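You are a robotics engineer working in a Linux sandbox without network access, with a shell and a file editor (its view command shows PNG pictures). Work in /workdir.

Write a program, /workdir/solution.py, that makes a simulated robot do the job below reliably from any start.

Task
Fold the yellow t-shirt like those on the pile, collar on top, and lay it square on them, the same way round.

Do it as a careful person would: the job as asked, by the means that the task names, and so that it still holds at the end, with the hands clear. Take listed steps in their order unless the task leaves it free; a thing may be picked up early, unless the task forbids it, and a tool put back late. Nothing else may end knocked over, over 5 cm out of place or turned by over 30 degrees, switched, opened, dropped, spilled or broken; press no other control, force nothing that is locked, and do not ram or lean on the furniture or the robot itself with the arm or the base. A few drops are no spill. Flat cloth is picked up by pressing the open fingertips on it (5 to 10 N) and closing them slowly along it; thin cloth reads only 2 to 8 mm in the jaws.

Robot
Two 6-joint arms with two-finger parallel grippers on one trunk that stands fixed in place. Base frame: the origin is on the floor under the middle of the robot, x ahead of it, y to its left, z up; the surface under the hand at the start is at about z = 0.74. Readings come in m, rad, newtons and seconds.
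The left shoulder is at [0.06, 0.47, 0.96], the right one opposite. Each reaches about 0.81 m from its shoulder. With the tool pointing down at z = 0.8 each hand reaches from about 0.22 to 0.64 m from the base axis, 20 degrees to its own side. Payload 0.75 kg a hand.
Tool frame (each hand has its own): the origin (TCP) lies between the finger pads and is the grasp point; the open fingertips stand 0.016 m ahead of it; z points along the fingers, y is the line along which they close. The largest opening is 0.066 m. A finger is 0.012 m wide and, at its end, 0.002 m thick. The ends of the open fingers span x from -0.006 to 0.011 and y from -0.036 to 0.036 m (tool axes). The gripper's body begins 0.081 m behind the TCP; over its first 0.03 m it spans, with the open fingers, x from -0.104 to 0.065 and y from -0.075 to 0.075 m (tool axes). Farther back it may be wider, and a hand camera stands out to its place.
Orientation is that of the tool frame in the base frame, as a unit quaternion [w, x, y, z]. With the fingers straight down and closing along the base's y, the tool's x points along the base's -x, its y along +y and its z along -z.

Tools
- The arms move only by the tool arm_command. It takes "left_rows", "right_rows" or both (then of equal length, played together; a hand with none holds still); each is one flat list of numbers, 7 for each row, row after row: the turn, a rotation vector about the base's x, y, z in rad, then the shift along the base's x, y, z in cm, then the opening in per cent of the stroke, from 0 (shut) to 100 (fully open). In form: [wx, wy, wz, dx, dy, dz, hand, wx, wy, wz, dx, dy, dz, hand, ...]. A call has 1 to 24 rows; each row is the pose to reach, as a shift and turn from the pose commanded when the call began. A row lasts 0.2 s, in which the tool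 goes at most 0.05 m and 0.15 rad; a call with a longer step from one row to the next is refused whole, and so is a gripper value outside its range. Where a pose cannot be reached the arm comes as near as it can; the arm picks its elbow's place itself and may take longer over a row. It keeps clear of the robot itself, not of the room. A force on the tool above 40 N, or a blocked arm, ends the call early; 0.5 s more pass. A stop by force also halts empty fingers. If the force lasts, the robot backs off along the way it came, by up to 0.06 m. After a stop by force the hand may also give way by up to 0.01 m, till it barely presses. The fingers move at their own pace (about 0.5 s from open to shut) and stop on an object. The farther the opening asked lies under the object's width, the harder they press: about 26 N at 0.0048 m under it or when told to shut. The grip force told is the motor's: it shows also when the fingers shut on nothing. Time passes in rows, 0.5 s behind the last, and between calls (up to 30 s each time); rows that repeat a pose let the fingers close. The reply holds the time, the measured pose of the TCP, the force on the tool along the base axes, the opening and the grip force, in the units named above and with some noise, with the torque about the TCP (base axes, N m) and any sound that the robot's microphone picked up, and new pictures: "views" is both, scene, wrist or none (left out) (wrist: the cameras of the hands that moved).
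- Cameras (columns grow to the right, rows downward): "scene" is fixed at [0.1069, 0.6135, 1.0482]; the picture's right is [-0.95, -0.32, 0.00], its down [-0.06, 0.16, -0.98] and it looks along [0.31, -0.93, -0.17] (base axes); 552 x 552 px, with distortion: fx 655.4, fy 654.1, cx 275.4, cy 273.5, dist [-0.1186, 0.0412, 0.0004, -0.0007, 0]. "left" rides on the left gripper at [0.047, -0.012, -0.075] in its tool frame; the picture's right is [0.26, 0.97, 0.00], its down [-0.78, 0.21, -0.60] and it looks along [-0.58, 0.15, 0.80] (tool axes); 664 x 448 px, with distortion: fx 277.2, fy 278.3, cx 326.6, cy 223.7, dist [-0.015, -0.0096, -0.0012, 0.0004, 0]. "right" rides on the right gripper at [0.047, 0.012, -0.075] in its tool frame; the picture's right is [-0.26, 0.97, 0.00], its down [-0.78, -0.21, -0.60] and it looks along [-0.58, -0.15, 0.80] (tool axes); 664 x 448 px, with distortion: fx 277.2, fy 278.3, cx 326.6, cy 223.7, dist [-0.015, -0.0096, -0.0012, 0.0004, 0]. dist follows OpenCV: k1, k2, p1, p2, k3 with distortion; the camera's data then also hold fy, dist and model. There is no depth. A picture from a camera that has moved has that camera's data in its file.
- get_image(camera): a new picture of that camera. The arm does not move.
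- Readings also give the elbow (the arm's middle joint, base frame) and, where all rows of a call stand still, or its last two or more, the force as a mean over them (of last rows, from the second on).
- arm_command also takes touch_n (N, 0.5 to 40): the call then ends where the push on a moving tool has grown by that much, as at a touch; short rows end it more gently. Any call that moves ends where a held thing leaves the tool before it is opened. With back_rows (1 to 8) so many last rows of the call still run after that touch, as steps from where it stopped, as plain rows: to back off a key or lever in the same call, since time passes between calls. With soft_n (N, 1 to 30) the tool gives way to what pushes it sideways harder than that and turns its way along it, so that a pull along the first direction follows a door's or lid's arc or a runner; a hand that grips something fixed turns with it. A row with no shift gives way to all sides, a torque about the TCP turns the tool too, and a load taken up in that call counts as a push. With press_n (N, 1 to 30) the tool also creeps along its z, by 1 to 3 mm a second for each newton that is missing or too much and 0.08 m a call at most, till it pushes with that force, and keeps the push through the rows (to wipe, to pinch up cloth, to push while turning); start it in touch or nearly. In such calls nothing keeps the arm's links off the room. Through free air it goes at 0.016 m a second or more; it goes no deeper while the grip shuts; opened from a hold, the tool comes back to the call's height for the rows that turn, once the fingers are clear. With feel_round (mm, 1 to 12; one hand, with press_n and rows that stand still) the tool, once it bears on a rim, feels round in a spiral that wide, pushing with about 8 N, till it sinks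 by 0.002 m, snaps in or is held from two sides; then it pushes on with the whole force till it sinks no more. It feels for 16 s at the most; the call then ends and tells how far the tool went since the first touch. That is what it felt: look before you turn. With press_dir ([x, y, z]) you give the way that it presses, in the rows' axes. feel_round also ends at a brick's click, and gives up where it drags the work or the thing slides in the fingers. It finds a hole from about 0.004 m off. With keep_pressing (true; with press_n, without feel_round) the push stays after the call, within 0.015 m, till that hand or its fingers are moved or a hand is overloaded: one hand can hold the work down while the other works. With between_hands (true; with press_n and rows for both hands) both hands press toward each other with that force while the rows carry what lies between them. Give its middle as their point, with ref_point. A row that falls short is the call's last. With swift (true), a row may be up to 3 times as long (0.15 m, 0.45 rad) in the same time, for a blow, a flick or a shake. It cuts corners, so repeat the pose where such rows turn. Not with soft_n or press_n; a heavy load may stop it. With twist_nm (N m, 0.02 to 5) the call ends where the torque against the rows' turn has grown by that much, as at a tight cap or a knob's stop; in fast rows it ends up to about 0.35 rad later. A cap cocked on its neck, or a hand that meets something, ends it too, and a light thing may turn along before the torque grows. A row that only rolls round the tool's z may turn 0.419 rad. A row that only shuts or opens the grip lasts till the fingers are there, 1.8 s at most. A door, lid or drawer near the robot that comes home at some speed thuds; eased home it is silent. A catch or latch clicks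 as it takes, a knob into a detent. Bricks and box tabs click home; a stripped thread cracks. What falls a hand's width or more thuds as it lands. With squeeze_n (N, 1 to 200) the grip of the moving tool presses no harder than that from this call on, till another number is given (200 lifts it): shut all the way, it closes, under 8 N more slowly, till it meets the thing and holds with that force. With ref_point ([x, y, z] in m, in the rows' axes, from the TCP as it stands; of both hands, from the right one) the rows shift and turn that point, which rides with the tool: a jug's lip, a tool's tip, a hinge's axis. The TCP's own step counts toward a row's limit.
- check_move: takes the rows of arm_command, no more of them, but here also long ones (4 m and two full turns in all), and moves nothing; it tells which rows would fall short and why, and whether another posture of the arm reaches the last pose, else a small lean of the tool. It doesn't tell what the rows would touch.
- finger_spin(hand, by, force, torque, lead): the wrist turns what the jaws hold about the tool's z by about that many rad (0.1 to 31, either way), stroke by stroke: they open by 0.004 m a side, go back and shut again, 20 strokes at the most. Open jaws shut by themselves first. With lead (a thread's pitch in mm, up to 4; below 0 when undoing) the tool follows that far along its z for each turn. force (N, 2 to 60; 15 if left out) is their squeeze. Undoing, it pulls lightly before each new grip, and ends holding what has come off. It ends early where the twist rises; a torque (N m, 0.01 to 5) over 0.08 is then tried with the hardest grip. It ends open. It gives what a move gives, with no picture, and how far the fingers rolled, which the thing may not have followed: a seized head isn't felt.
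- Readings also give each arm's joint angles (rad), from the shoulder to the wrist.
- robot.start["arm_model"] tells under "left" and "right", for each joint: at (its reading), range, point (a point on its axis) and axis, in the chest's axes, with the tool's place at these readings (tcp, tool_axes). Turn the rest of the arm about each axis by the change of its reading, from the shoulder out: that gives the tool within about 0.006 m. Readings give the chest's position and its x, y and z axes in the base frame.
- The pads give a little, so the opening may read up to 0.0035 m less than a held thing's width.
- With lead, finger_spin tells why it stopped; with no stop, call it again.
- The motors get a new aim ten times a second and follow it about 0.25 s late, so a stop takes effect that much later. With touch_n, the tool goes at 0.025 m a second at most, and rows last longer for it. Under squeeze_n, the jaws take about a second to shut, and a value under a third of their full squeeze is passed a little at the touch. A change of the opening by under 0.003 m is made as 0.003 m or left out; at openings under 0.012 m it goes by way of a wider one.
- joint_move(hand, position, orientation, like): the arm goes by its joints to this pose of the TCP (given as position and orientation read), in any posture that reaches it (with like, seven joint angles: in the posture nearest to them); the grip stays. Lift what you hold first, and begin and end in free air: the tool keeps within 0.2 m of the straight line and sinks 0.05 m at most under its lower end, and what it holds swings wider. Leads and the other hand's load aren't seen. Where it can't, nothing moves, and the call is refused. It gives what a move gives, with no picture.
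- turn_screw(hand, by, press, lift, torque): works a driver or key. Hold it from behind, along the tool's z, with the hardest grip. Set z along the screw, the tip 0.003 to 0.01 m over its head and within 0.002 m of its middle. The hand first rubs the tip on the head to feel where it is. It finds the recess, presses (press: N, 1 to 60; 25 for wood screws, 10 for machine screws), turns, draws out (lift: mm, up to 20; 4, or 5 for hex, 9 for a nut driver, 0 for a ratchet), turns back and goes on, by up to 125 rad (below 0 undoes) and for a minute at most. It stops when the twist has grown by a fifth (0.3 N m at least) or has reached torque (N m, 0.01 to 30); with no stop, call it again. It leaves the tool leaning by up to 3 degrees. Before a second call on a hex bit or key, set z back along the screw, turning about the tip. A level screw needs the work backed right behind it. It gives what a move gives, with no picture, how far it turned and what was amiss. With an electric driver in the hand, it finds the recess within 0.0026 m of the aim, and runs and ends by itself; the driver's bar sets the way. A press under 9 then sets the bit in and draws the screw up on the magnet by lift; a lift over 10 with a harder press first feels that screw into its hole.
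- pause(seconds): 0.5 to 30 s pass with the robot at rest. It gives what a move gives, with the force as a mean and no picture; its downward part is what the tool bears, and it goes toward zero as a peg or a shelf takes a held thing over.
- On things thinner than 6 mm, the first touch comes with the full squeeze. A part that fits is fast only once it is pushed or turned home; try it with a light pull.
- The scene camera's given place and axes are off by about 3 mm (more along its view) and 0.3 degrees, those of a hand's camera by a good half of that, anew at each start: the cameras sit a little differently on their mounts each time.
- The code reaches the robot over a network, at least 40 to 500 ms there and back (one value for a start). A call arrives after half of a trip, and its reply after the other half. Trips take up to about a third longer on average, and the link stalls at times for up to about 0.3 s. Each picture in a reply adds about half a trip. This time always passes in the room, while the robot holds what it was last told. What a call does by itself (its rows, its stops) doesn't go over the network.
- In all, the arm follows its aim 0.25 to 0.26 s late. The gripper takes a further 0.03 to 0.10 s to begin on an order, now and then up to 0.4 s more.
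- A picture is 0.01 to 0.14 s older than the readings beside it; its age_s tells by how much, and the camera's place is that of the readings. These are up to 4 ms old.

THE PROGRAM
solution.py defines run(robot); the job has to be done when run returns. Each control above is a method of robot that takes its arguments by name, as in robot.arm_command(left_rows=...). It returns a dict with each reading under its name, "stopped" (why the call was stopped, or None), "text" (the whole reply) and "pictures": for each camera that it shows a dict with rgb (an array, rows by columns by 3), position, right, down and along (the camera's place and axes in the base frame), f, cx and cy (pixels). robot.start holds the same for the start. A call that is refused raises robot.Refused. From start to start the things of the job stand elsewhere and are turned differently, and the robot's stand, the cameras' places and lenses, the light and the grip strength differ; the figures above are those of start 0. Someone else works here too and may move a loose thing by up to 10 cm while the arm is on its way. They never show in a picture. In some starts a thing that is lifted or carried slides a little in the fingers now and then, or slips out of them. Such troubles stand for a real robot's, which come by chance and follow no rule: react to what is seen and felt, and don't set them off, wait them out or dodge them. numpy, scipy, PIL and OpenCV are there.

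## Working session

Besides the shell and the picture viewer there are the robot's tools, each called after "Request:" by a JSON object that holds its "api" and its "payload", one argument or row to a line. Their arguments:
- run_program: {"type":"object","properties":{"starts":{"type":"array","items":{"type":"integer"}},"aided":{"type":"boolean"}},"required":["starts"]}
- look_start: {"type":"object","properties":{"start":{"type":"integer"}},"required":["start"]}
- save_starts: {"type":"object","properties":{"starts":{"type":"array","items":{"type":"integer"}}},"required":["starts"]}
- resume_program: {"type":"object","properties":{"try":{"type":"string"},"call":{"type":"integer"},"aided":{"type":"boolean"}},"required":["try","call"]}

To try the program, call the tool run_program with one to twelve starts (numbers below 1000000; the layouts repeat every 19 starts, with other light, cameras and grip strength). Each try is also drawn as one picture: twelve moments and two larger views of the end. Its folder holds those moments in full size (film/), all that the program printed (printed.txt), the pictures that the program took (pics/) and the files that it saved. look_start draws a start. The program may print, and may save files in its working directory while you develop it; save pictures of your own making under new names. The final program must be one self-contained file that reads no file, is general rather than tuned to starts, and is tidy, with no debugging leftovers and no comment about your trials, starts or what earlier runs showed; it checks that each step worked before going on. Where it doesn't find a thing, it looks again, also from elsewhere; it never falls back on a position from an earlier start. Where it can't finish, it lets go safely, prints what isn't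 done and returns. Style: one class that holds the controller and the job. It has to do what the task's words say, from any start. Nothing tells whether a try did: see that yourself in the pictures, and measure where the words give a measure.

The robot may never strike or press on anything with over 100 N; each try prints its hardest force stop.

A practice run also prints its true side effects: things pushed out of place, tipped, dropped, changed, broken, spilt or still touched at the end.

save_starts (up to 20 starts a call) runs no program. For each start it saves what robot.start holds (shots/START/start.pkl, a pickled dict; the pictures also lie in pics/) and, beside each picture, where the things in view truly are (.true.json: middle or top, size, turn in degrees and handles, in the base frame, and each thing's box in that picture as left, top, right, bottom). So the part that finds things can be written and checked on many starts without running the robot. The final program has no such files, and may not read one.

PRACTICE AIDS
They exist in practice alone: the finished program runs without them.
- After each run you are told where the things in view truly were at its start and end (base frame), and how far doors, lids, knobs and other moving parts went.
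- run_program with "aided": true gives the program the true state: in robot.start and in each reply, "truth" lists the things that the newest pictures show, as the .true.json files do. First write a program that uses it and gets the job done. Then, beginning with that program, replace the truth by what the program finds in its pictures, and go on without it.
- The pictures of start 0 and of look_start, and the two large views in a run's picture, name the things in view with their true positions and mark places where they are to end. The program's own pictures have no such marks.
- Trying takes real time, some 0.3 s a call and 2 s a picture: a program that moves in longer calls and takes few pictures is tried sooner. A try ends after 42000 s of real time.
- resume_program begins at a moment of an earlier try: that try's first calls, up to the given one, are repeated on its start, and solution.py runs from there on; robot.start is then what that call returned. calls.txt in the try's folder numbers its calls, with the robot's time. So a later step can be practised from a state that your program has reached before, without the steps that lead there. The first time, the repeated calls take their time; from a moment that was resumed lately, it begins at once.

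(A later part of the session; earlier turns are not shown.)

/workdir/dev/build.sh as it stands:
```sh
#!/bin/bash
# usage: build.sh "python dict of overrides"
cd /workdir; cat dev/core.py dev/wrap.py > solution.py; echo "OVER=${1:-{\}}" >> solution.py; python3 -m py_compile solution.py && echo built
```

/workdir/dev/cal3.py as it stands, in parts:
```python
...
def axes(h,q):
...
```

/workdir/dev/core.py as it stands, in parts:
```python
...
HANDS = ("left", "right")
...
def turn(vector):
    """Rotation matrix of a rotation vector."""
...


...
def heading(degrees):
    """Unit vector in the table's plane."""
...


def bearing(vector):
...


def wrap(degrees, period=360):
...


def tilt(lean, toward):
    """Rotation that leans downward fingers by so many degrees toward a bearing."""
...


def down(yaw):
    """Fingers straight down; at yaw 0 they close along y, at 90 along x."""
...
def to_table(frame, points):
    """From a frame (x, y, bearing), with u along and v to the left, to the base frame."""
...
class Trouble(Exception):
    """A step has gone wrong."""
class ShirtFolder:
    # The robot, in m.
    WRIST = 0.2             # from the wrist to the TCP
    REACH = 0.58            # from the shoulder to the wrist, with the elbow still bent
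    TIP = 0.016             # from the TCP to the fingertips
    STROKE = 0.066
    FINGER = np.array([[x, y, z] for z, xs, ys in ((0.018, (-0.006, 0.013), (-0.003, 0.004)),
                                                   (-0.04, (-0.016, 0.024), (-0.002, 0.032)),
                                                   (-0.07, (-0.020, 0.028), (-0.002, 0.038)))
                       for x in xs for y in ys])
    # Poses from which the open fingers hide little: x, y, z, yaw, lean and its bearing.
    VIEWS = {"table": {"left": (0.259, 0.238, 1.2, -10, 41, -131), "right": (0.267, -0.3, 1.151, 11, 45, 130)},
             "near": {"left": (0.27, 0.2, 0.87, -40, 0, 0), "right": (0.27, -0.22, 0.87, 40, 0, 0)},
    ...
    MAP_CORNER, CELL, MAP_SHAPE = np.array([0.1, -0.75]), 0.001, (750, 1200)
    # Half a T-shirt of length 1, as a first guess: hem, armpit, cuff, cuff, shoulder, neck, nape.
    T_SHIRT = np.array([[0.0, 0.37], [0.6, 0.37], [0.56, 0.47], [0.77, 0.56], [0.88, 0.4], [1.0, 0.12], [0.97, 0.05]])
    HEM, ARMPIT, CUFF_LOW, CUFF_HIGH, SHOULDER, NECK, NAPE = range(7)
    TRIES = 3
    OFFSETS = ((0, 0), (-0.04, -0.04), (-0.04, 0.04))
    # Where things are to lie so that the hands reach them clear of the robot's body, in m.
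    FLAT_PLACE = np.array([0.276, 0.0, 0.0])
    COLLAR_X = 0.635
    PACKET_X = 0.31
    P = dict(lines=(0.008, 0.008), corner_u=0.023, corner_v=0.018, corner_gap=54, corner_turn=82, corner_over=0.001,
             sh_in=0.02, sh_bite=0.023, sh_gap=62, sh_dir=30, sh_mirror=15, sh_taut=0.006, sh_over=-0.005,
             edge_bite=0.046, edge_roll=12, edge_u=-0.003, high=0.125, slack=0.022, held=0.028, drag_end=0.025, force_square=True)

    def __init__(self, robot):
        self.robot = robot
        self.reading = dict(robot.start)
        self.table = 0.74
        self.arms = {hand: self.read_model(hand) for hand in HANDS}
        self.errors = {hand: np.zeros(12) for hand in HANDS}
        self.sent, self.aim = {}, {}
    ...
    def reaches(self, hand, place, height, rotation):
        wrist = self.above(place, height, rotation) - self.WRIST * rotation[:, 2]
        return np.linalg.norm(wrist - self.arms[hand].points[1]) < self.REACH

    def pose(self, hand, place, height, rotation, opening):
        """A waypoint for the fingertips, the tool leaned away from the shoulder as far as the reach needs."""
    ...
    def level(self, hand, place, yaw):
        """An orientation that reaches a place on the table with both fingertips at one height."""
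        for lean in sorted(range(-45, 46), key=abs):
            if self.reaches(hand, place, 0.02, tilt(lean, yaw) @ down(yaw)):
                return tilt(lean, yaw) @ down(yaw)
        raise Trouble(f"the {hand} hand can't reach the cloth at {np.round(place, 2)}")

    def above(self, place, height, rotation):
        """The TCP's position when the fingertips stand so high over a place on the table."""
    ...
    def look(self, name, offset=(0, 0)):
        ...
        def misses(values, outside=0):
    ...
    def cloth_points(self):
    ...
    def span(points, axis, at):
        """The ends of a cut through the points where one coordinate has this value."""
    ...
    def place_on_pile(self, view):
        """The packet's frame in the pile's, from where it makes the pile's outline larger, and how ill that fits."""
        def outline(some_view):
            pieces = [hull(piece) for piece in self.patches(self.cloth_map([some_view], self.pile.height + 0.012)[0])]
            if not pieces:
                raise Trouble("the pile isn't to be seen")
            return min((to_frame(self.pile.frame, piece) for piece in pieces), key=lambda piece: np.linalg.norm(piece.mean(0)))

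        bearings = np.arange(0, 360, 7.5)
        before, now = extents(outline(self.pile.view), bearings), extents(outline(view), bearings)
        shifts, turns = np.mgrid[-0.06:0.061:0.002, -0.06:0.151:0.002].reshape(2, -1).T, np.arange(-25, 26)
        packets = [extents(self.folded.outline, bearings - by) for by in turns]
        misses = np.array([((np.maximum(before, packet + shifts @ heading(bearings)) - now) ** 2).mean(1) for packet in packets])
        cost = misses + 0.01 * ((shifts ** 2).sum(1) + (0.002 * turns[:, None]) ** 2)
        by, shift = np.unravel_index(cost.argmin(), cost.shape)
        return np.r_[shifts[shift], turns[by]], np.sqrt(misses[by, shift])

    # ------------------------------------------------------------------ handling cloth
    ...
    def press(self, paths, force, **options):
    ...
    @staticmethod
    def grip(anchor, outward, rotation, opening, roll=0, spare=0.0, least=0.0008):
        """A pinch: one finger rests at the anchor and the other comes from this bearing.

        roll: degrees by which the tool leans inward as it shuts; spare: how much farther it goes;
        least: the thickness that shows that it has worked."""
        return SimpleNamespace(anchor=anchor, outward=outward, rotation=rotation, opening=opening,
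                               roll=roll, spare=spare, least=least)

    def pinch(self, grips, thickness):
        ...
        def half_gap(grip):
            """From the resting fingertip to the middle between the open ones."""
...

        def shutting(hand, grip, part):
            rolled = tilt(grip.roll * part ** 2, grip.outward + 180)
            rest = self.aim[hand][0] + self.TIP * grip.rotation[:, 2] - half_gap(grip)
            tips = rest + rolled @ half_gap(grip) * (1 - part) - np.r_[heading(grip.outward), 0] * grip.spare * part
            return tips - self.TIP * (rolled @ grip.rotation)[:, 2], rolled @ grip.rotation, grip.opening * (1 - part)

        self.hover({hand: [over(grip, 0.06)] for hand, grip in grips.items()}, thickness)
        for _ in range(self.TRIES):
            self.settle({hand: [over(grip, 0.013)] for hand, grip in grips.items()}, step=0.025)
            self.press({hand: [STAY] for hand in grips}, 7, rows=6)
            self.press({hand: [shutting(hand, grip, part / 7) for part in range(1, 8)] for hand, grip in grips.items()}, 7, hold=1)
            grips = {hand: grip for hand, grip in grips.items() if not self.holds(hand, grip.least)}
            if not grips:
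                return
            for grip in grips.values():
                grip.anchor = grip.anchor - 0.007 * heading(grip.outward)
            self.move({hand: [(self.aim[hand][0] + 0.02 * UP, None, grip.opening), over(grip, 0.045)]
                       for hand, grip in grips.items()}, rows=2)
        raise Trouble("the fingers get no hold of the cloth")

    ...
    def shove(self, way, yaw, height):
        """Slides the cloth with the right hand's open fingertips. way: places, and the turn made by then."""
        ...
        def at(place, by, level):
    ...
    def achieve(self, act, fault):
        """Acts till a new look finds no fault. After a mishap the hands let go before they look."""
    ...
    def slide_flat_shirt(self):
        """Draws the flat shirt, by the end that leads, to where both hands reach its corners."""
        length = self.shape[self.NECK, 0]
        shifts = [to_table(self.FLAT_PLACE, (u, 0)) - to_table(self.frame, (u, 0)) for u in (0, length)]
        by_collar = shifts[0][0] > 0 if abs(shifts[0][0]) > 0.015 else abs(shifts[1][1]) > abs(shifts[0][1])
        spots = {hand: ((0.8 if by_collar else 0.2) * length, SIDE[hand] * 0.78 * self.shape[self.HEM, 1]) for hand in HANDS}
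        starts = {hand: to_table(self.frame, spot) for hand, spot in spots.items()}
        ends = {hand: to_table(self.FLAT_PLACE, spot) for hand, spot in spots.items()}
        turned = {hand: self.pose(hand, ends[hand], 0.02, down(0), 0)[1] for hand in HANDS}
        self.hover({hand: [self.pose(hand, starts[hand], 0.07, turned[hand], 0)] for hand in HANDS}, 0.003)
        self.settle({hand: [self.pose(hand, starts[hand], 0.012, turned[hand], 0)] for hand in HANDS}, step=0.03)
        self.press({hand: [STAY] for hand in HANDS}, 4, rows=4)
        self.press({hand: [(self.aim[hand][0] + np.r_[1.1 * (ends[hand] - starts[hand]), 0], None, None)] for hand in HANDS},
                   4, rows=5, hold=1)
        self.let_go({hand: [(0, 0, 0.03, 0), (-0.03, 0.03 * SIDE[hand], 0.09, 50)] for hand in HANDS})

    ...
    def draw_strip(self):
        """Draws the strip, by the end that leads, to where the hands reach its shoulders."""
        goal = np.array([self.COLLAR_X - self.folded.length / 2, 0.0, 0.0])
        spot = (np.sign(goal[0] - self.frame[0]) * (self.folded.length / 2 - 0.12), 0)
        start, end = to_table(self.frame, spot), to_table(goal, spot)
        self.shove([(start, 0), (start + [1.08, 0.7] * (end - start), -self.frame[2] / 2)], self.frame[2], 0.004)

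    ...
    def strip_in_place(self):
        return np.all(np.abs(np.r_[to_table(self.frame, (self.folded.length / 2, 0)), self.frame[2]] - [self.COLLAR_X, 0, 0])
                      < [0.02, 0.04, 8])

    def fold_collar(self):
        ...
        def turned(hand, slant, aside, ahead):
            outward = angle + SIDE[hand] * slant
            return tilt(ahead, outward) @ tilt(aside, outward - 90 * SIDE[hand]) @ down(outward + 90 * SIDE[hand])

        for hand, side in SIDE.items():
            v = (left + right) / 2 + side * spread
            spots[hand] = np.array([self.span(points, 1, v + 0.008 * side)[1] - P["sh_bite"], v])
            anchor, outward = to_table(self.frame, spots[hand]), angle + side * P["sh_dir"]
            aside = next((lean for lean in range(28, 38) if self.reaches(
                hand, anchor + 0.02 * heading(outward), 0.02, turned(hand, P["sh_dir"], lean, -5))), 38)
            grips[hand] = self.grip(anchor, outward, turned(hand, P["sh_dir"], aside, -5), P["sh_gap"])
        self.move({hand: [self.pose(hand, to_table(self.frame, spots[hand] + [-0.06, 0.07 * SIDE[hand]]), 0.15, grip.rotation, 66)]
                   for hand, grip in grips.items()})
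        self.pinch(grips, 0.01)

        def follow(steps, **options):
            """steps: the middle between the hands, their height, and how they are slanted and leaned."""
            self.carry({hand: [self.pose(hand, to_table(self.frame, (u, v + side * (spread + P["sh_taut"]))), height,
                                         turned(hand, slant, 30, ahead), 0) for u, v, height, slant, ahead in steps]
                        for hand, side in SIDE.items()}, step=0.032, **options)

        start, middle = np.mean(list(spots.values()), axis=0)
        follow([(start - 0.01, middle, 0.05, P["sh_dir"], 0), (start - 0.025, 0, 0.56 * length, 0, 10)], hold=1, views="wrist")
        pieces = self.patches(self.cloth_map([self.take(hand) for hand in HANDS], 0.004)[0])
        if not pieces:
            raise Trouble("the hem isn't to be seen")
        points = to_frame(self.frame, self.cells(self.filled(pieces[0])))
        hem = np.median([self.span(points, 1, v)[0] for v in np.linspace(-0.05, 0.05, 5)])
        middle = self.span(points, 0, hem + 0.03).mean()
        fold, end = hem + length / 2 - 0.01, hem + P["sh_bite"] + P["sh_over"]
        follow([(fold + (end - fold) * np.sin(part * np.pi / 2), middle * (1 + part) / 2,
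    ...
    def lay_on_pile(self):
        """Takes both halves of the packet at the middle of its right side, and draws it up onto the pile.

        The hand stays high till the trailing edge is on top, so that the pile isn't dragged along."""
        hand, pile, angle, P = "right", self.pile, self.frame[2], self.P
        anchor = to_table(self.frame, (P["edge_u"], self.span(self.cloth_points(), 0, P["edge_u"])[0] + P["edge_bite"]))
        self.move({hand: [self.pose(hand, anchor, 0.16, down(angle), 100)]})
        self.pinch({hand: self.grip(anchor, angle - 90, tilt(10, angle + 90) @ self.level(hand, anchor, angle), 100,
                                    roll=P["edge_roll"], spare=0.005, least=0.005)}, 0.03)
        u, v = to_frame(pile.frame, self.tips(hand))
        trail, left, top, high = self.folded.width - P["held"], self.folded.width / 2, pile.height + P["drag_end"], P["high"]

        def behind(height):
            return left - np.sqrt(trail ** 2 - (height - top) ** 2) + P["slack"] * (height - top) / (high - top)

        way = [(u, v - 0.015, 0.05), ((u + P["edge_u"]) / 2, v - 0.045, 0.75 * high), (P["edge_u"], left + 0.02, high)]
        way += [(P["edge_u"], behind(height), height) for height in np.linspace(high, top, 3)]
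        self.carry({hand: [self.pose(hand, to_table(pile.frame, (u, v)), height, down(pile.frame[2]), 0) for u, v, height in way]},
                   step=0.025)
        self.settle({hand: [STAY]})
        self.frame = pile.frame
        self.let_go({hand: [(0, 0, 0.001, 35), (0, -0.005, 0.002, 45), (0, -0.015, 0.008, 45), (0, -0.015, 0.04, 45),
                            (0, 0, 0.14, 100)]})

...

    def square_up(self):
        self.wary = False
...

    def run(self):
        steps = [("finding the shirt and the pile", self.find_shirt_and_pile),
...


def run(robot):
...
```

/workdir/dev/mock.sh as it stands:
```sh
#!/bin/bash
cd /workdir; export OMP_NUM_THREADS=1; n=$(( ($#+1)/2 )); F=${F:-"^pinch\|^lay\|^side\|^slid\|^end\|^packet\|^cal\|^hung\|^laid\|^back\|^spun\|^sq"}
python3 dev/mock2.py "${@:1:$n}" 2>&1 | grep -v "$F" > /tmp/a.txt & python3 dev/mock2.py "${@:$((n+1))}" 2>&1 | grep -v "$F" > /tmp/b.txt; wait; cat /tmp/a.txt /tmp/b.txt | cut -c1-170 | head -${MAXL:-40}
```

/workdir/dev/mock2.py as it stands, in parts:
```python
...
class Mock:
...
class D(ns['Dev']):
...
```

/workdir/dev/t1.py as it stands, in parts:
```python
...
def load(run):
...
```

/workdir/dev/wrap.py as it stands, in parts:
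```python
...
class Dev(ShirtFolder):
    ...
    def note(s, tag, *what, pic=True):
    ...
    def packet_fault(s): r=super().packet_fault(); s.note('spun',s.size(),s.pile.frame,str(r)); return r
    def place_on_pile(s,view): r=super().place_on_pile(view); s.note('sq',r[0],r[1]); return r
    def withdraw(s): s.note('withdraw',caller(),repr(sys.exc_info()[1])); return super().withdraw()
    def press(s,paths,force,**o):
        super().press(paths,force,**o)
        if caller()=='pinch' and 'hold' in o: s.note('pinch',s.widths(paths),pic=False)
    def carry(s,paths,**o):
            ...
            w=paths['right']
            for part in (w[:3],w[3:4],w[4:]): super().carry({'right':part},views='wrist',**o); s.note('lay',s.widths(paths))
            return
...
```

```bash
cd /workdir; python3 - <<'E'
s=open('dev/core.py').read()
def rep(a,b,n=1):
    global s
    assert s.count(a)==n,(a,s.count(a)); s=s.replace(a,b)
rep('''    REACH = 0.58            # from the shoulder to the wrist, with the elbow still bent
''','''    FOREARM = 0.299
''')
rep('''        wrist = self.above(place, height, rotation) - self.WRIST * rotation[:, 2]
        return np.linalg.norm(wrist - self.arms[hand].points[1]) < self.REACH
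''','''        """Whether the wrist is within a forearm of the elbow when the upper arm is nearly at its lowest."""
        arm = self.arms[hand]
        elbow = turn(arm.axes[1] * (arm.range[1, 1] - 0.06 - arm.at[1])) @ (arm.points[2] - arm.points[1])
        wrist = self.above(place, height, rotation) - self.WRIST * rotation[:, 2] - arm.points[1]
        return np.hypot(np.hypot(*wrist[:2]) - np.hypot(*elbow[:2]), wrist[2] - elbow[2]) < self.FOREARM
''')
rep("if self.reaches(hand, place, 0.02, tilt(lean, yaw) @ down(yaw)):","if self.reaches(hand, place, 0.005, tilt(lean, yaw) @ down(yaw)):")
rep("COLLAR_X = 0.635","COLLAR_X = 0.612")
rep("lines=(0.008, 0.008)","lines=(0.008, 0.011)")
rep("edge_bite=0.046, edge_roll=12, edge_u=-0.003, high=0.125, slack=0.022, held=0.028, drag_end=0.025, force_square=True)",
    "edge_bite=0.044, edge_spare=0.006, edge_lean=20, edge_u=0.01, edge_least=0.004, high=0.125, slack=0.022, held=0.03, drag_end=0.025)")
rep('''    def grip(anchor, outward, rotation, opening, roll=0, spare=0.0, least=0.0008):
        """A pinch: one finger rests at the anchor and the other comes from this bearing.

        roll: degrees by which the tool leans inward as it shuts; spare: how much farther it goes;
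        least: the thickness that shows that it has worked."""
        return SimpleNamespace(anchor=anchor, outward=outward, rotation=rotation, opening=opening,
                               roll=roll, spare=spare, least=least)
''','''    def grip(anchor, outward, rotation, opening, spare=0.0, least=0.0008):
        """A pinch: one finger rests at the anchor and the other comes from this bearing.

        spare: how far both go beyond the anchor; least: the thickness that shows that it has worked."""
        return SimpleNamespace(anchor=anchor, outward=outward, rotation=rotation, opening=opening, spare=spare, least=least)
''')
rep('''        def shutting(hand, grip, part):
            rolled = tilt(grip.roll * part ** 2, grip.outward + 180)
            rest = self.aim[hand][0] + self.TIP * grip.rotation[:, 2] - half_gap(grip)
            tips = rest + rolled @ half_gap(grip) * (1 - part) - np.r_[heading(grip.outward), 0] * grip.spare * part
            return tips - self.TIP * (rolled @ grip.rotation)[:, 2], rolled @ grip.rotation, grip.opening * (1 - part)
''','''        def shut(hand, grip):
            """The lower fingertip keeps its height."""
            reach = half_gap(grip)
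            return self.aim[hand][0] - np.r_[reach[:2] + grip.spare * heading(grip.outward), abs(reach[2])], None, 0
''')
rep('''            self.press({hand: [shutting(hand, grip, part / 7) for part in range(1, 8)] for hand, grip in grips.items()}, 7, hold=1)
''','''            self.press({hand: [shut(hand, grip)] for hand, grip in grips.items()}, 7, rows=7, hold=1)
''')
rep('''                grip.anchor = grip.anchor - 0.007 * heading(grip.outward)
''','''                wider = min(0.007, (1 - grip.opening / 100) * self.STROKE)
                grip.anchor = grip.anchor - wider * heading(grip.outward)
                grip.opening, grip.spare = grip.opening + 100 * wider / self.STROKE, grip.spare + 0.007 - wider
''')
rep("(0.8 if by_collar else 0.2)","(0.78 if by_collar else 0.22)")
rep("self.pose(hand, ends[hand], 0.02, down(0), 0)[1]","self.pose(hand, ends[hand], 0.0, down(0), 0)[1]")
rep("(start + [1.08, 0.7] * (end - start), -self.frame[2] / 2)","(start + [1.06, 1.0] * (end - start), -self.frame[2] / 2)")
rep("< [0.02, 0.04, 8])","< [0.014, 0.025, 8])")
rep('''            aside = next((lean for lean in range(28, 38) if self.reaches(
                hand, anchor + 0.02 * heading(outward), 0.02, turned(hand, P["sh_dir"], lean, -5))), 38)
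''','''            aside = next((lean for lean in range(32, 42) if self.reaches(
                hand, anchor + 0.02 * heading(outward), 0.0, turned(hand, P["sh_dir"], lean, -5))), 42)
''')
rep("turned(hand, slant, 30, ahead), 0)","turned(hand, slant, 32, ahead), 0)")
rep('''follow([(start - 0.01, middle, 0.05, P["sh_dir"], 0), (start - 0.025, 0, 0.56 * length, 0, 10)]''','''follow([(start - 0.005, middle, 0.05, P["sh_dir"], 0), (start - 0.005, 0, 0.56 * length, 0, 10)]''')
rep('''        anchor = to_table(self.frame, (P["edge_u"], self.span(self.cloth_points(), 0, P["edge_u"])[0] + P["edge_bite"]))
''','''        edge = np.median([self.span(self.cloth_points(), 0, u)[0] for u in np.linspace(-0.05, 0.07, 7)])
        anchor = to_table(self.frame, (P["edge_u"], edge + P["edge_bite"]))
''')
rep('''tilt(10, angle + 90) @ self.level(hand, anchor, angle), 100,
                                    roll=P["edge_roll"], spare=0.005, least=0.005)}, 0.03)''','''tilt(P["edge_lean"], angle + 90) @ self.level(hand, anchor, angle), 100,
                                    spare=P["edge_spare"], least=P["edge_least"])}, 0.03)''')
rep('''        way = [(u, v - 0.015, 0.05), ((u + P["edge_u"]) / 2, v - 0.045, 0.75 * high), (P["edge_u"], left + 0.02, high)]
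        way += [(P["edge_u"], behind(height), height) for height in np.linspace(high, top, 3)]
''','''        goal = P["edge_u"] + 0.004
        way = [(u, v - 0.015, 0.05), ((u + goal) / 2, v - 0.045, 0.75 * high), (goal, left + 0.02, high)]
        way += [(goal, behind(height), height) for height in np.linspace(high, top, 3)]
''')
a=s.index("    def square_up(self):"); b=s.index("    def run(self):")
s=s[:a]+'''    def nudge(self):
        """Pushes the shirt toward the pile's middle, and some way beyond, since its layers give."""
        shift, by = -self.fit[:2], -self.fit[2]
        beyond = 0.02 * shift / max(np.linalg.norm(shift), 0.02)
        self.wary = False
        self.shove([(to_table(self.pile.frame, -shift), 0), (to_table(self.pile.frame, beyond), by + np.clip(by, -8, 8))],
                   self.pile.frame[2] - by, self.pile.height + 0.018)

    def square_fault(self):
        self.fit = self.place_on_pile(self.look("pile")[1])
        return None if self.lies_square() else "the shirt won't slide square onto the pile"

    def lies_square(self):
        return np.all(np.abs(self.fit) < [0.019, 0.019, 11])

    def square_up(self):
        if not self.lies_square():
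            self.achieve(self.nudge, self.square_fault)

'''+s[b:]
rep('''        """The packet's frame in the pile's, from where it makes the pile's outline larger, and how ill that fits."""''','''        """The packet's frame in the pile's, from where it makes the pile's outline larger."""''')
rep('''        return np.r_[shifts[shift], turns[by]], np.sqrt(misses[by, shift])
''','''        if np.sqrt(misses[by, shift]) > 0.011 or abs(turns[by]) == turns.max():
            raise Trouble("the shirt has come apart on the pile")
        return np.r_[shifts[shift], turns[by]]
''')
open('dev/core.py','w').write(s)
w=open('dev/wrap.py').read()
w=w.replace("""    def place_on_pile(s,view): r=super().place_on_pile(view); s.note('sq',r[0],r[1]); return r
""","""    def place_on_pile(s,view):
        r='apart'
        try: r=super().place_on_pile(view); return r
        finally: s.note('sq',r)
""")
w=w.replace("for part in (w[:3],w[3:4],w[4:]):","for part in (w[:1],w[1:3],w[3:]):")
open('dev/wrap.py','w').write(w)
E
sed -n 1,40p dev/kin.py; dev/build.sh;  MAXL=70 dev/mock.sh 13 8 1 5 7 2 10 4
```

```text
import numpy as np, pickle
from scipy.spatial.transform import Rotation as Rot
from scipy.optimize import least_squares
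s=pickle.load(open('/workdir/shots/0/start.pkl','rb'))
M=s['arm_model']
def fk(side,q,model=None,pts=False):
    m=(model or M)[side]; R=np.eye(3); t=np.zeros(3); P=[]
    for i in range(7):
        a=np.array(m['axis'][i]); p=np.array(m['point'][i])
        P.append(R@p+t+[0,0,.96])
        if np.linalg.norm(a)<.5: continue
        Ri=Rot.from_rotvec(a/np.linalg.norm(a)*(q[i]-m['at'][i])).as_matrix()
        t=t+R@(p-Ri@p); R=R@Ri
    T=np.array(m['tool_axes']).T
    out=R@np.array(m['tcp'])+t+[0,0,.96],R@T
    return (*out,P) if pts else out
def ik(side,p,R,q0=None):
    m=M[side]; idx=[0,1,3,4,5,6]; q=np.array(m['at'] if q0 is None else q0,float)
    lo=np.array(m['range'])[idx,0];hi=np.array(m['range'])[idx,1]
    def f(x):
        q[idx]=x; pp,RR=fk(side,q)
        return np.r_[pp-p,0.2*Rot.from_matrix(RR@R.T).as_rotvec()]
    r=least_squares(f,np.clip(q[idx],lo+1e-4,hi-1e-4),bounds=(lo,hi)); q[idx]=r.x
    return q.copy(),np.linalg.norm(r.fun)
DOWN=np.diag([-1.,1,-1])
def ori(yaw=0,lean=0,leandir=0):
    a=np.radians(leandir); ax=np.array([np.sin(a),-np.cos(a),0])
    return Rot.from_rotvec(ax*np.radians(lean)).as_matrix()@Rot.from_euler('z',yaw,degrees=True).as_matrix()@DOWN
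if __name__=='__main__':
    for sd in M:
        m=M[sd];P=np.array(m['point'])
        print(sd,np.linalg.norm(P[3]-P[1]),np.linalg.norm(P[5]-P[3]),np.linalg.norm(np.array(m['tcp'])-P[5]))
        print(fk(sd,[0,0,0,np.pi/2,0,0,0]), fk(sd,m['at']))
    sh={'left':np.array([.06,.47]),'right':np.array([.06,-.47])}
    for sd in ['left']:
      for r in [0.5,0.55,0.58,0.6,0.62,0.65,0.68,0.7,0.72,0.75,.78]:
        for lean in range(0,91,5):
            p=np.r_[sh[sd]+r*np.array([np.cos(-.7),np.sin(-.7)]),0.755]
            q,e=ik(sd,p,ori(-40,lean,np.degrees(-.7)))
            if e<1e-4 and q[3]>0.25: print(r,lean,q.round(2)); break
built
Not done, because the shirt won't slide square onto the pile: squaring it on the pile.
withdraw t=164 run Trouble("the shirt won't slide square onto the pile")
start 13 time 166.3 cpu 14
Not done, because the shirt won't slide square onto the pile: squaring it on the pile.
withdraw t=163 run Trouble("the shirt won't slide square onto the pile")
start 8 time 164.4 cpu 13
Not done, because the shirt won't slide square onto the pile: squaring it on the pile.
withdraw t=165 run Trouble("the shirt won't slide square onto the pile")
start 1 time 166.7 cpu 13
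Not done, because the shirt won't slide square onto the pile: squaring it on the pile.
withdraw t=163 run Trouble("the shirt won't slide square onto the pile")
start 5 time 165.2 cpu 14
Not done, because the shirt won't slide square onto the pile: squaring it on the pile.
withdraw t=162 run Trouble("the shirt won't slide square onto the pile")
start 7 time 164.1 cpu 14
Not done, because the shirt won't slide square onto the pile: squaring it on the pile.
withdraw t=163 run Trouble("the shirt won't slide square onto the pile")
start 2 time 164.5 cpu 14
Not done, because the shirt won't slide square onto the pile: squaring it on the pile.
withdraw t=165 run Trouble("the shirt won't slide square onto the pile")
start 10 time 166.7 cpu 13
Not done, because the shirt won't slide square onto the pile: squaring it on the pile.
withdraw t=163 run Trouble("the shirt won't slide square onto the pile")
start 4 time 164.7 cpu 14
```

```bash
cd /workdir; export OMP_NUM_THREADS=1; cat > dev/margin.py <<'E'
import sys,pickle; sys.path.insert(0,'/workdir/dev')
import collections,numpy as np
from mock2 import *
res=collections.OrderedDict()
for k in sys.argv[1:]:
    m=Mock(int(k)); d=D(m); d.run(); last='start'
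    for tag,rep,st in d.log[1:]:
        if tag!='call': last=tag if not tag.startswith('pinch') else last.rstrip('+')+'+'; continue
        for h in HANDS:
            a=d.arms[h]; q=np.array(rep[h+'_joint angles'])[a.used]; mg=np.minimum(q-a.range[:,0],a.range[:,1]-q)
            res[last,h]=np.minimum(res.get((last,h),9),mg)
for k,v in res.items():
    if v.min()<.15: print(k,v.round(2))
E
python3 dev/margin.py 1; cp dev/core.py dev/core_020.py; dev/build.sh "{'all':dict(split=True),0:dict(edge_lean=14,edge_u=.004),1:dict(edge_lean=20,edge_u=.01),4:dict(edge_lean=26,edge_u=.016),5:dict(edge_lean=14,edge_u=.016),6:dict(edge_lean=20,edge_u=.004,edge_bite=.036,edge_spare=0),7:dict(edge_lean=26,edge_u=.01,edge_bite=.036,edge_spare=0),8:dict(edge_lean=20,edge_u=.01),9:dict(edge_lean=14,edge_u=.01,edge_bite=.038,edge_spare=0),12:dict(edge_lean=20,edge_u=.016,edge_spare=0),14:dict(edge_lean=26,edge_u=.004,edge_bite=.042),15:dict(edge_lean=20,edge_u=.01,edge_spare=0,high=.11),16:dict(edge_lean=20,edge_u=.016,high=.11)}"
```

```text
Not done, because the shirt won't slide square onto the pile: squaring it on the pile.
('cal', 'left') [2.4  0.03 0.59 2.29 0.21 2.36]
('cal', 'right') [2.47 0.02 0.55 2.3  0.21 2.45]
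('slid', 'left') [1.78 0.07 0.39 2.88 0.51 2.65]
('slid', 'right') [2.6  0.1  0.36 3.05 0.49 2.04]
('slid+', 'right') [2.32 0.08 0.62 2.31 0.22 2.85]
('side1', 'left') [2.57 0.08 0.29 3.05 0.47 2.02]
('side1', 'right') [1.79 0.08 0.66 2.93 0.65 2.69]
('side1+', 'left') [2.29 0.08 0.64 2.3  0.23 2.52]
built
```

```bash
cd /workdir; export OMP_NUM_THREADS=1; cat > /tmp/lean.py <<'E'
import sys,pickle; sys.path.insert(0,'/workdir/dev')
from mock2 import *
def show(log,arms):
    for i,(tag,rep,st) in enumerate(log):
        if tag.startswith('pinch') or tag=='slid':
            if tag=='slid': rep,st=log[i-3][1:]
            print('  ',tag,*[f"{h[0]} lean {np.degrees(np.arccos(-st['aim'][h][1][2,2])):.0f} q2 {1.2217-rep[h+'_joint angles'][1]:.2f} q3 {rep[h+'_joint angles'][3]:.2f} p {np.round(rep[h+'_position'],3)}" for h in HANDS])
m=Mock(1); d=D(m); d.run(); show(d.log,d.arms); print(); show(pickle.load(open('/workdir/runs/019_start1/log.pkl','rb')),d.arms)
E
python3 /tmp/lean.py
```

```text
Not done, because the shirt won't slide square onto the pile: squaring it on the pile.
   slid l lean 20 q2 0.03 q3 0.62 p [0.629 0.135 0.758] r lean 20 q2 0.02 q3 0.59 p [ 0.628 -0.13   0.758]
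   pinch1 l lean 25 q2 0.10 q3 0.79 p [ 0.292 -0.148  0.758] r lean nan q2 0.10 q3 0.71 p [ 0.586 -0.211  0.758]
   pinch2 l lean 0 q2 0.08 q3 0.67 p [0.582 0.197 0.758] r lean 20 q2 0.11 q3 0.77 p [0.288 0.135 0.758]
   pinch3 l lean 32 q2 0.20 q3 1.03 p [0.565 0.072 0.756] r lean 32 q2 0.20 q3 1.03 p [ 0.564 -0.072  0.756]
   pinch4 l lean 58 q2 0.99 q3 1.04 p [0.38 0.2  1.22] r lean 20 q2 0.69 q3 2.06 p [ 0.355 -0.249  0.747]

   slid l lean 25 q2 0.09 q3 0.75 p [0.639 0.12  0.764] r lean 25 q2 0.07 q3 0.71 p [ 0.639 -0.124  0.762]
   pinch1 l lean 29 q2 0.13 q3 0.87 p [ 0.297 -0.167  0.765] r lean 11 q2 0.16 q3 0.84 p [ 0.6   -0.209  0.759]
   pinch2 l lean 8 q2 0.17 q3 0.86 p [0.588 0.195 0.76 ] r lean 19 q2 0.15 q3 0.86 p [0.288 0.134 0.762]
   pinch3 l lean 37 q2 0.10 q3 0.88 p [0.616 0.074 0.76 ] r lean 35 q2 0.12 q3 0.90 p [ 0.614 -0.09   0.761]
   pinch4 l lean 58 q2 0.99 q3 1.05 p [0.385 0.196 1.219] r lean 10 q2 0.78 q3 2.08 p [ 0.35  -0.248  0.765]/tmp/lean.py:7: RuntimeWarning: invalid value encountered in arccos
  print('  ',tag,*[f"{h[0]} lean {np.degrees(np.arccos(-st['aim'][h][1][2,2])):.0f} q2 {1.2217-rep[h+'_joint angles'][1]:.2f} q3 {rep[h+'_joint angles'][3]:.2f} p {np.round(rep[h+'_position'],3)}" for h in HANDS])
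```

```bash
cd /workdir; export OMP_NUM_THREADS=1; python3 - <<'E'
s=open('dev/core.py').read()
def rep(a,b,n=1):
    global s
    assert s.count(a)==n,(a,s.count(a)); s=s.replace(a,b)
rep('''    FOREARM = 0.299
''','''    FOREARM = 0.299
    REACH = 0.58            # from the shoulder to the wrist, with the elbow still bent
''')
rep('''        """Whether the wrist is within a forearm of the elbow when the upper arm is nearly at its lowest."""''','''        """Whether the elbow stays bent and the upper arm short of its lowest."""''')
rep('''        return np.hypot(np.hypot(*wrist[:2]) - np.hypot(*elbow[:2]), wrist[2] - elbow[2]) < self.FOREARM
''','''        return (np.linalg.norm(wrist) < self.REACH and
                np.hypot(np.hypot(*wrist[:2]) - np.hypot(*elbow[:2]), wrist[2] - elbow[2]) < self.FOREARM)
''')
rep("self.pose(hand, ends[hand], 0.0, down(0), 0)[1]","self.pose(hand, 1.1 * ends[hand] - 0.1 * starts[hand], 0.0, down(0), 0)[1]")
open('dev/core.py','w').write(s)
E
cp dev/core.py dev/core_020.py; O=$(tail -1 solution.py | cut -c6-); dev/build.sh "$O"; python3 /tmp/lean.py 2>&1 | head -6; python3 dev/margin.py 1; tail -1 solution.py
```

```text
built
Not done, because the shirt won't slide square onto the pile: squaring it on the pile.
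   slid l lean 24 q2 0.11 q3 0.80 p [0.628 0.135 0.758] r lean 25 q2 0.12 q3 0.82 p [ 0.627 -0.131  0.758]
   pinch1 l lean 27 q2 0.13 q3 0.86 p [ 0.292 -0.148  0.758] r lean 4 q2 0.14 q3 0.80 p [ 0.585 -0.211  0.758]
   pinch2 l lean 5 q2 0.13 q3 0.79 p [0.581 0.196 0.758] r lean 22 q2 0.14 q3 0.85 p [0.288 0.134 0.758]
   pinch3 l lean 32 q2 0.20 q3 1.03 p [0.565 0.072 0.756] r lean 32 q2 0.20 q3 1.03 p [ 0.564 -0.072  0.756]
   pinch4 l lean 58 q2 0.99 q3 1.04 p [0.38 0.2  1.22] r lean 20 q2 0.69 q3 2.06 p [ 0.355 -0.249  0.747]
Not done, because the shirt won't slide square onto the pile: squaring it on the pile.
('cal', 'left') [2.39 0.11 0.77 2.29 0.21 2.32]
('cal', 'right') [2.47 0.12 0.78 2.3  0.21 2.43]
('slid', 'left') [1.77 0.1  0.75 2.85 0.78 2.62]
('slid', 'right') [2.58 0.14 0.74 2.99 0.78 2.  ]
('slid+', 'right') [2.32 0.14 0.78 2.31 0.22 2.85]
('side1', 'left') [2.54 0.13 0.75 2.97 0.82 1.96]
('side1', 'right') [1.78 0.11 0.74 2.91 0.73 2.67]
('side1+', 'left') [2.29 0.12 0.75 2.3  0.23 2.52]
OVER={'all':dict(split=True),0:dict(edge_lean=14,edge_u=.004),1:dict(edge_lean=20,edge_u=.01),4:dict(edge_lean=26,edge_u=.016),5:dict(edge_lean=14,edge_u=.016),6:dict(edge_lean=20,edge_u=.004,edge_bite=.036,edge_spare=0),7:dict(edge_lean=26,edge_u=.01,edge_bite=.036,edge_spare=0),8:dict(edge_lean=20,edge_u=.01),9:dict(edge_lean=14,edge_u=.01,edge_bite=.038,edge_spare=0),12:dict(edge_lean=20,edge_u=.016,edge_spare=0),14:dict(edge_lean=26,edge_u=.004,edge_bite=.042),15:dict(edge_lean=20,edge_u=.01,edge_spare=0,high=.11),16:dict(edge_lean=20,edge_u=.016,high=.11)}
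```

Request:
{"api": "run_program", "payload": {
  "starts": [19,20,23,24,25,26,27,28,31,33,34,35],
  "aided": true
}}

```text
start 19: the program ran to its end; ended at 157 s after 70 calls; force stops 0; side effects: none; picture: runs/020_start19/film.png
truly, at the start (base frame, m): yellow t-shirt middle [0.428, -0.022, 0.742], its own corners (two of the hem, then the upper outer ends) [[0.197, -0.189, 0.742], [0.197, 0.144, 0.742], [0.543, 0.23, 0.743], [0.543, -0.274, 0.743]], the middle of its top edge [0.631, -0.022, 0.742], 100% lying open; folded yellow t-shirt middle [0.365, -0.436, 0.771], turned -89.0 degrees; folded yellow t-shirt middle [0.376, -0.443, 0.75], turned -91.0 degrees
truly, at the end (base frame, m): yellow t-shirt middle [0.366, -0.417, 0.791], its own corners (two of the hem, then the upper outer ends) [[0.459, -0.362, 0.79], [0.449, -0.492, 0.787], [0.346, -0.457, 0.794], [0.384, -0.4, 0.786]], the middle of its top edge [0.473, -0.44, 0.79], 28% lying open
The shirt lies folded on the pile.

start 20: the program ran to its end; ended at 150 s after 70 calls; force stops 0; side effects: none; picture: runs/020_start20/film.png
truly, at the start (base frame, m): yellow t-shirt middle [0.428, -0.022, 0.742], its own corners (two of the hem, then the upper outer ends) [[0.197, -0.189, 0.742], [0.197, 0.144, 0.742], [0.543, 0.23, 0.743], [0.543, -0.274, 0.743]], the middle of its top edge [0.631, -0.022, 0.742], 100% lying open; folded yellow t-shirt middle [0.428, -0.442, 0.771], turned -65.0 degrees; folded yellow t-shirt middle [0.44, -0.446, 0.75], turned -68.0 degrees
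truly, at the end (base frame, m): yellow t-shirt middle [0.427, -0.442, 0.796], its own corners (two of the hem, then the upper outer ends) [[0.464, -0.372, 0.797], [0.515, -0.434, 0.8], [0.469, -0.492, 0.793], [0.41, -0.417, 0.786]], the middle of its top edge [0.518, -0.402, 0.783], 28% lying open
The shirt lies folded on the pile.

start 23: the program ran to its end; ended at 147 s after 70 calls; force stops 0; side effects: none; picture: runs/020_start23/film.png
truly, at the start (base frame, m): yellow t-shirt middle [0.428, -0.022, 0.742], its own corners (two of the hem, then the upper outer ends) [[0.197, -0.189, 0.742], [0.197, 0.144, 0.742], [0.543, 0.23, 0.743], [0.543, -0.274, 0.743]], the middle of its top edge [0.631, -0.022, 0.742], 100% lying open; folded yellow t-shirt middle [0.354, -0.459, 0.771], turned -87.0 degrees; folded yellow t-shirt middle [0.366, -0.465, 0.75], turned -90.0 degrees
truly, at the end (base frame, m): yellow t-shirt middle [0.355, -0.456, 0.794], its own corners (two of the hem, then the upper outer ends) [[0.439, -0.421, 0.796], [0.439, -0.502, 0.79], [0.348, -0.551, 0.798], [0.38, -0.479, 0.793]], the middle of its top edge [0.466, -0.452, 0.782], 28% lying open
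The shirt lies folded on the pile.

start 24: the program ran to its end; ended at 239 s after 119 calls; force stops 0; side effects: none; picture: runs/020_start24/film.png
truly, at the start (base frame, m): yellow t-shirt middle [0.428, -0.022, 0.742], its own corners (two of the hem, then the upper outer ends) [[0.197, -0.189, 0.742], [0.197, 0.144, 0.742], [0.543, 0.23, 0.743], [0.543, -0.274, 0.743]], the middle of its top edge [0.631, -0.022, 0.742], 100% lying open; folded yellow t-shirt middle [0.359, -0.391, 0.771], turned -101.0 degrees; folded yellow t-shirt middle [0.367, -0.404, 0.75], turned -104.0 degrees
truly, at the end (base frame, m): yellow t-shirt middle [0.404, -0.079, 0.755], its own corners (two of the hem, then the upper outer ends) [[0.489, -0.045, 0.754], [0.497, -0.123, 0.75], [0.399, -0.1, 0.745], [0.424, -0.086, 0.754]], the middle of its top edge [0.509, -0.08, 0.743], 27% lying open
Looking again: the fingers get no hold of the cloth.
Looking again: the fingers get no hold of the cloth.
Looking again: the fingers get no hold of the cloth.
Not done, because the packet won't come up onto the pile: laying it on the pile, squaring it on the pile.

start 25: the program ran to its end; ended at 161 s after 70 calls; force stops 0; side effects: none; picture: runs/020_start25/film.png
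truly, at the start (base frame, m): yellow t-shirt middle [0.428, -0.022, 0.742], its own corners (two of the hem, then the upper outer ends) [[0.197, -0.189, 0.742], [0.197, 0.144, 0.742], [0.543, 0.23, 0.743], [0.543, -0.274, 0.743]], the middle of its top edge [0.631, -0.022, 0.742], 100% lying open; folded yellow t-shirt middle [0.411, -0.396, 0.771], turned -87.0 degrees; folded yellow t-shirt middle [0.423, -0.402, 0.75], turned -90.0 degrees
truly, at the end (base frame, m): yellow t-shirt middle [0.416, -0.395, 0.794], its own corners (two of the hem, then the upper outer ends) [[0.505, -0.361, 0.792], [0.493, -0.422, 0.795], [0.45, -0.426, 0.795], [0.438, -0.391, 0.786]], the middle of its top edge [0.524, -0.393, 0.781], 27% lying open
The shirt lies folded on the pile.

start 26: the program ran to its end; ended at 149 s after 73 calls; force stops 0; side effects: none; picture: runs/020_start26/film.png
truly, at the start (base frame, m): yellow t-shirt middle [0.428, -0.022, 0.742], its own corners (two of the hem, then the upper outer ends) [[0.197, -0.189, 0.742], [0.197, 0.144, 0.742], [0.543, 0.23, 0.743], [0.543, -0.274, 0.743]], the middle of its top edge [0.631, -0.022, 0.742], 100% lying open; folded yellow t-shirt middle [0.338, -0.36, 0.771], turned -90.0 degrees; folded yellow t-shirt middle [0.349, -0.369, 0.75], turned -93.0 degrees
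truly, at the end (base frame, m): yellow t-shirt middle [0.336, -0.301, 0.781], its own corners (two of the hem, then the upper outer ends) [[0.38, -0.154, 0.755], [0.416, -0.242, 0.757], [0.32, -0.45, 0.781], [0.331, -0.245, 0.759]], the middle of its top edge [0.433, -0.354, 0.783], 35% lying open
Not done, because the shirt has come apart on the pile: laying it on the pile, squaring it on the pile.

start 27: the program ran to its end; ended at 148 s after 74 calls; force stops 0; side effects: none; picture: runs/020_start27/film.png
truly, at the start (base frame, m): yellow t-shirt middle [0.428, -0.022, 0.742], its own corners (two of the hem, then the upper outer ends) [[0.197, -0.189, 0.742], [0.197, 0.144, 0.742], [0.543, 0.23, 0.743], [0.543, -0.274, 0.743]], the middle of its top edge [0.631, -0.022, 0.742], 100% lying open; folded yellow t-shirt middle [0.345, -0.434, 0.771], turned -113.0 degrees; folded yellow t-shirt middle [0.35, -0.44, 0.75], turned -116.0 degrees
truly, at the end (base frame, m): yellow t-shirt middle [0.367, -0.37, 0.778], its own corners (two of the hem, then the upper outer ends) [[0.452, -0.249, 0.749], [0.466, -0.35, 0.753], [0.378, -0.413, 0.797], [0.358, -0.284, 0.751]], the middle of its top edge [0.438, -0.455, 0.783], 36% lying open
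Not done, because the shirt has come apart on the pile: laying it on the pile, squaring it on the pile.

start 28: the program ran to its end; ended at 199 s after 84 calls; force stops 0; side effects: none; picture: runs/020_start28/film.png
truly, at the start (base frame, m): yellow t-shirt middle [0.428, -0.022, 0.742], its own corners (two of the hem, then the upper outer ends) [[0.197, -0.189, 0.742], [0.197, 0.144, 0.742], [0.543, 0.23, 0.743], [0.543, -0.274, 0.743]], the middle of its top edge [0.631, -0.022, 0.742], 100% lying open; folded yellow t-shirt middle [0.42, -0.429, 0.771], turned -78.0 degrees; folded yellow t-shirt middle [0.433, -0.428, 0.75], turned -81.0 degrees
truly, at the end (base frame, m): yellow t-shirt middle [0.411, -0.418, 0.795], its own corners (two of the hem, then the upper outer ends) [[0.515, -0.35, 0.792], [0.503, -0.448, 0.808], [0.395, -0.461, 0.794], [0.387, -0.388, 0.787]], the middle of its top edge [0.514, -0.43, 0.805], 27% lying open
The shirt lies folded on the pile.

start 31: the program ran to its end; ended at 165 s after 78 calls; force stops 0; side effects: none; picture: runs/020_start31/film.png
truly, at the start (base frame, m): yellow t-shirt middle [0.428, -0.022, 0.742], its own corners (two of the hem, then the upper outer ends) [[0.197, -0.189, 0.742], [0.197, 0.144, 0.742], [0.543, 0.23, 0.743], [0.543, -0.274, 0.743]], the middle of its top edge [0.631, -0.022, 0.742], 100% lying open
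truly, at the end (base frame, m): yellow t-shirt middle [0.407, -0.43, 0.793], its own corners (two of the hem, then the upper outer ends) [[0.487, -0.366, 0.796], [0.486, -0.476, 0.79], [0.38, -0.531, 0.793], [0.451, -0.424, 0.786]], the middle of its top edge [0.513, -0.448, 0.784], 29% lying open
The shirt lies folded on the pile.

start 33: the program ran to its end; ended at 165 s after 70 calls; force stops 0; side effects: none; picture: runs/020_start33/film.png
truly, at the start (base frame, m): yellow t-shirt middle [0.428, -0.022, 0.742], its own corners (two of the hem, then the upper outer ends) [[0.197, -0.189, 0.742], [0.197, 0.144, 0.742], [0.543, 0.23, 0.743], [0.543, -0.274, 0.743]], the middle of its top edge [0.631, -0.022, 0.742], 100% lying open; folded yellow t-shirt middle [0.382, -0.425, 0.771], turned -73.0 degrees; folded yellow t-shirt middle [0.395, -0.425, 0.75], turned -75.0 degrees
truly, at the end (base frame, m): yellow t-shirt middle [0.384, -0.422, 0.794], its own corners (two of the hem, then the upper outer ends) [[0.466, -0.378, 0.791], [0.473, -0.422, 0.791], [0.407, -0.505, 0.794], [0.377, -0.385, 0.79]], the middle of its top edge [0.484, -0.392, 0.786], 28% lying open
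The shirt lies folded on the pile.

start 34: the program ran to its end; ended at 160 s after 70 calls; force stops 0; side effects: none; picture: runs/020_start34/film.png
truly, at the start (base frame, m): yellow t-shirt middle [0.428, -0.022, 0.742], its own corners (two of the hem, then the upper outer ends) [[0.197, -0.189, 0.742], [0.197, 0.144, 0.742], [0.543, 0.23, 0.743], [0.543, -0.274, 0.743]], the middle of its top edge [0.631, -0.022, 0.742], 100% lying open; folded yellow t-shirt middle [0.374, -0.437, 0.771], turned -92.0 degrees; folded yellow t-shirt middle [0.384, -0.447, 0.75], turned -94.0 degrees
truly, at the end (base frame, m): yellow t-shirt middle [0.38, -0.434, 0.794], its own corners (two of the hem, then the upper outer ends) [[0.474, -0.404, 0.797], [0.461, -0.483, 0.793], [0.366, -0.529, 0.798], [0.39, -0.403, 0.788]], the middle of its top edge [0.488, -0.442, 0.78], 27% lying open
The shirt lies folded on the pile.

start 35: the program ran to its end; ended at 171 s after 71 calls; force stops 0; side effects: none; picture: runs/020_start35/film.png
truly, at the start (base frame, m): yellow t-shirt middle [0.428, -0.022, 0.742], its own corners (two of the hem, then the upper outer ends) [[0.197, -0.189, 0.742], [0.197, 0.144, 0.742], [0.543, 0.23, 0.743], [0.543, -0.274, 0.743]], the middle of its top edge [0.631, -0.022, 0.742], 100% lying open; folded yellow t-shirt middle [0.402, -0.404, 0.771], turned -93.0 degrees; folded yellow t-shirt middle [0.412, -0.415, 0.75], turned -95.0 degrees
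truly, at the end (base frame, m): yellow t-shirt middle [0.397, -0.409, 0.796], its own corners (two of the hem, then the upper outer ends) [[0.498, -0.324, 0.785], [0.476, -0.451, 0.789], [0.376, -0.505, 0.798], [0.397, -0.407, 0.787]], the middle of its top edge [0.505, -0.425, 0.786], 28% lying open
The shirt lies folded on the pile.
```

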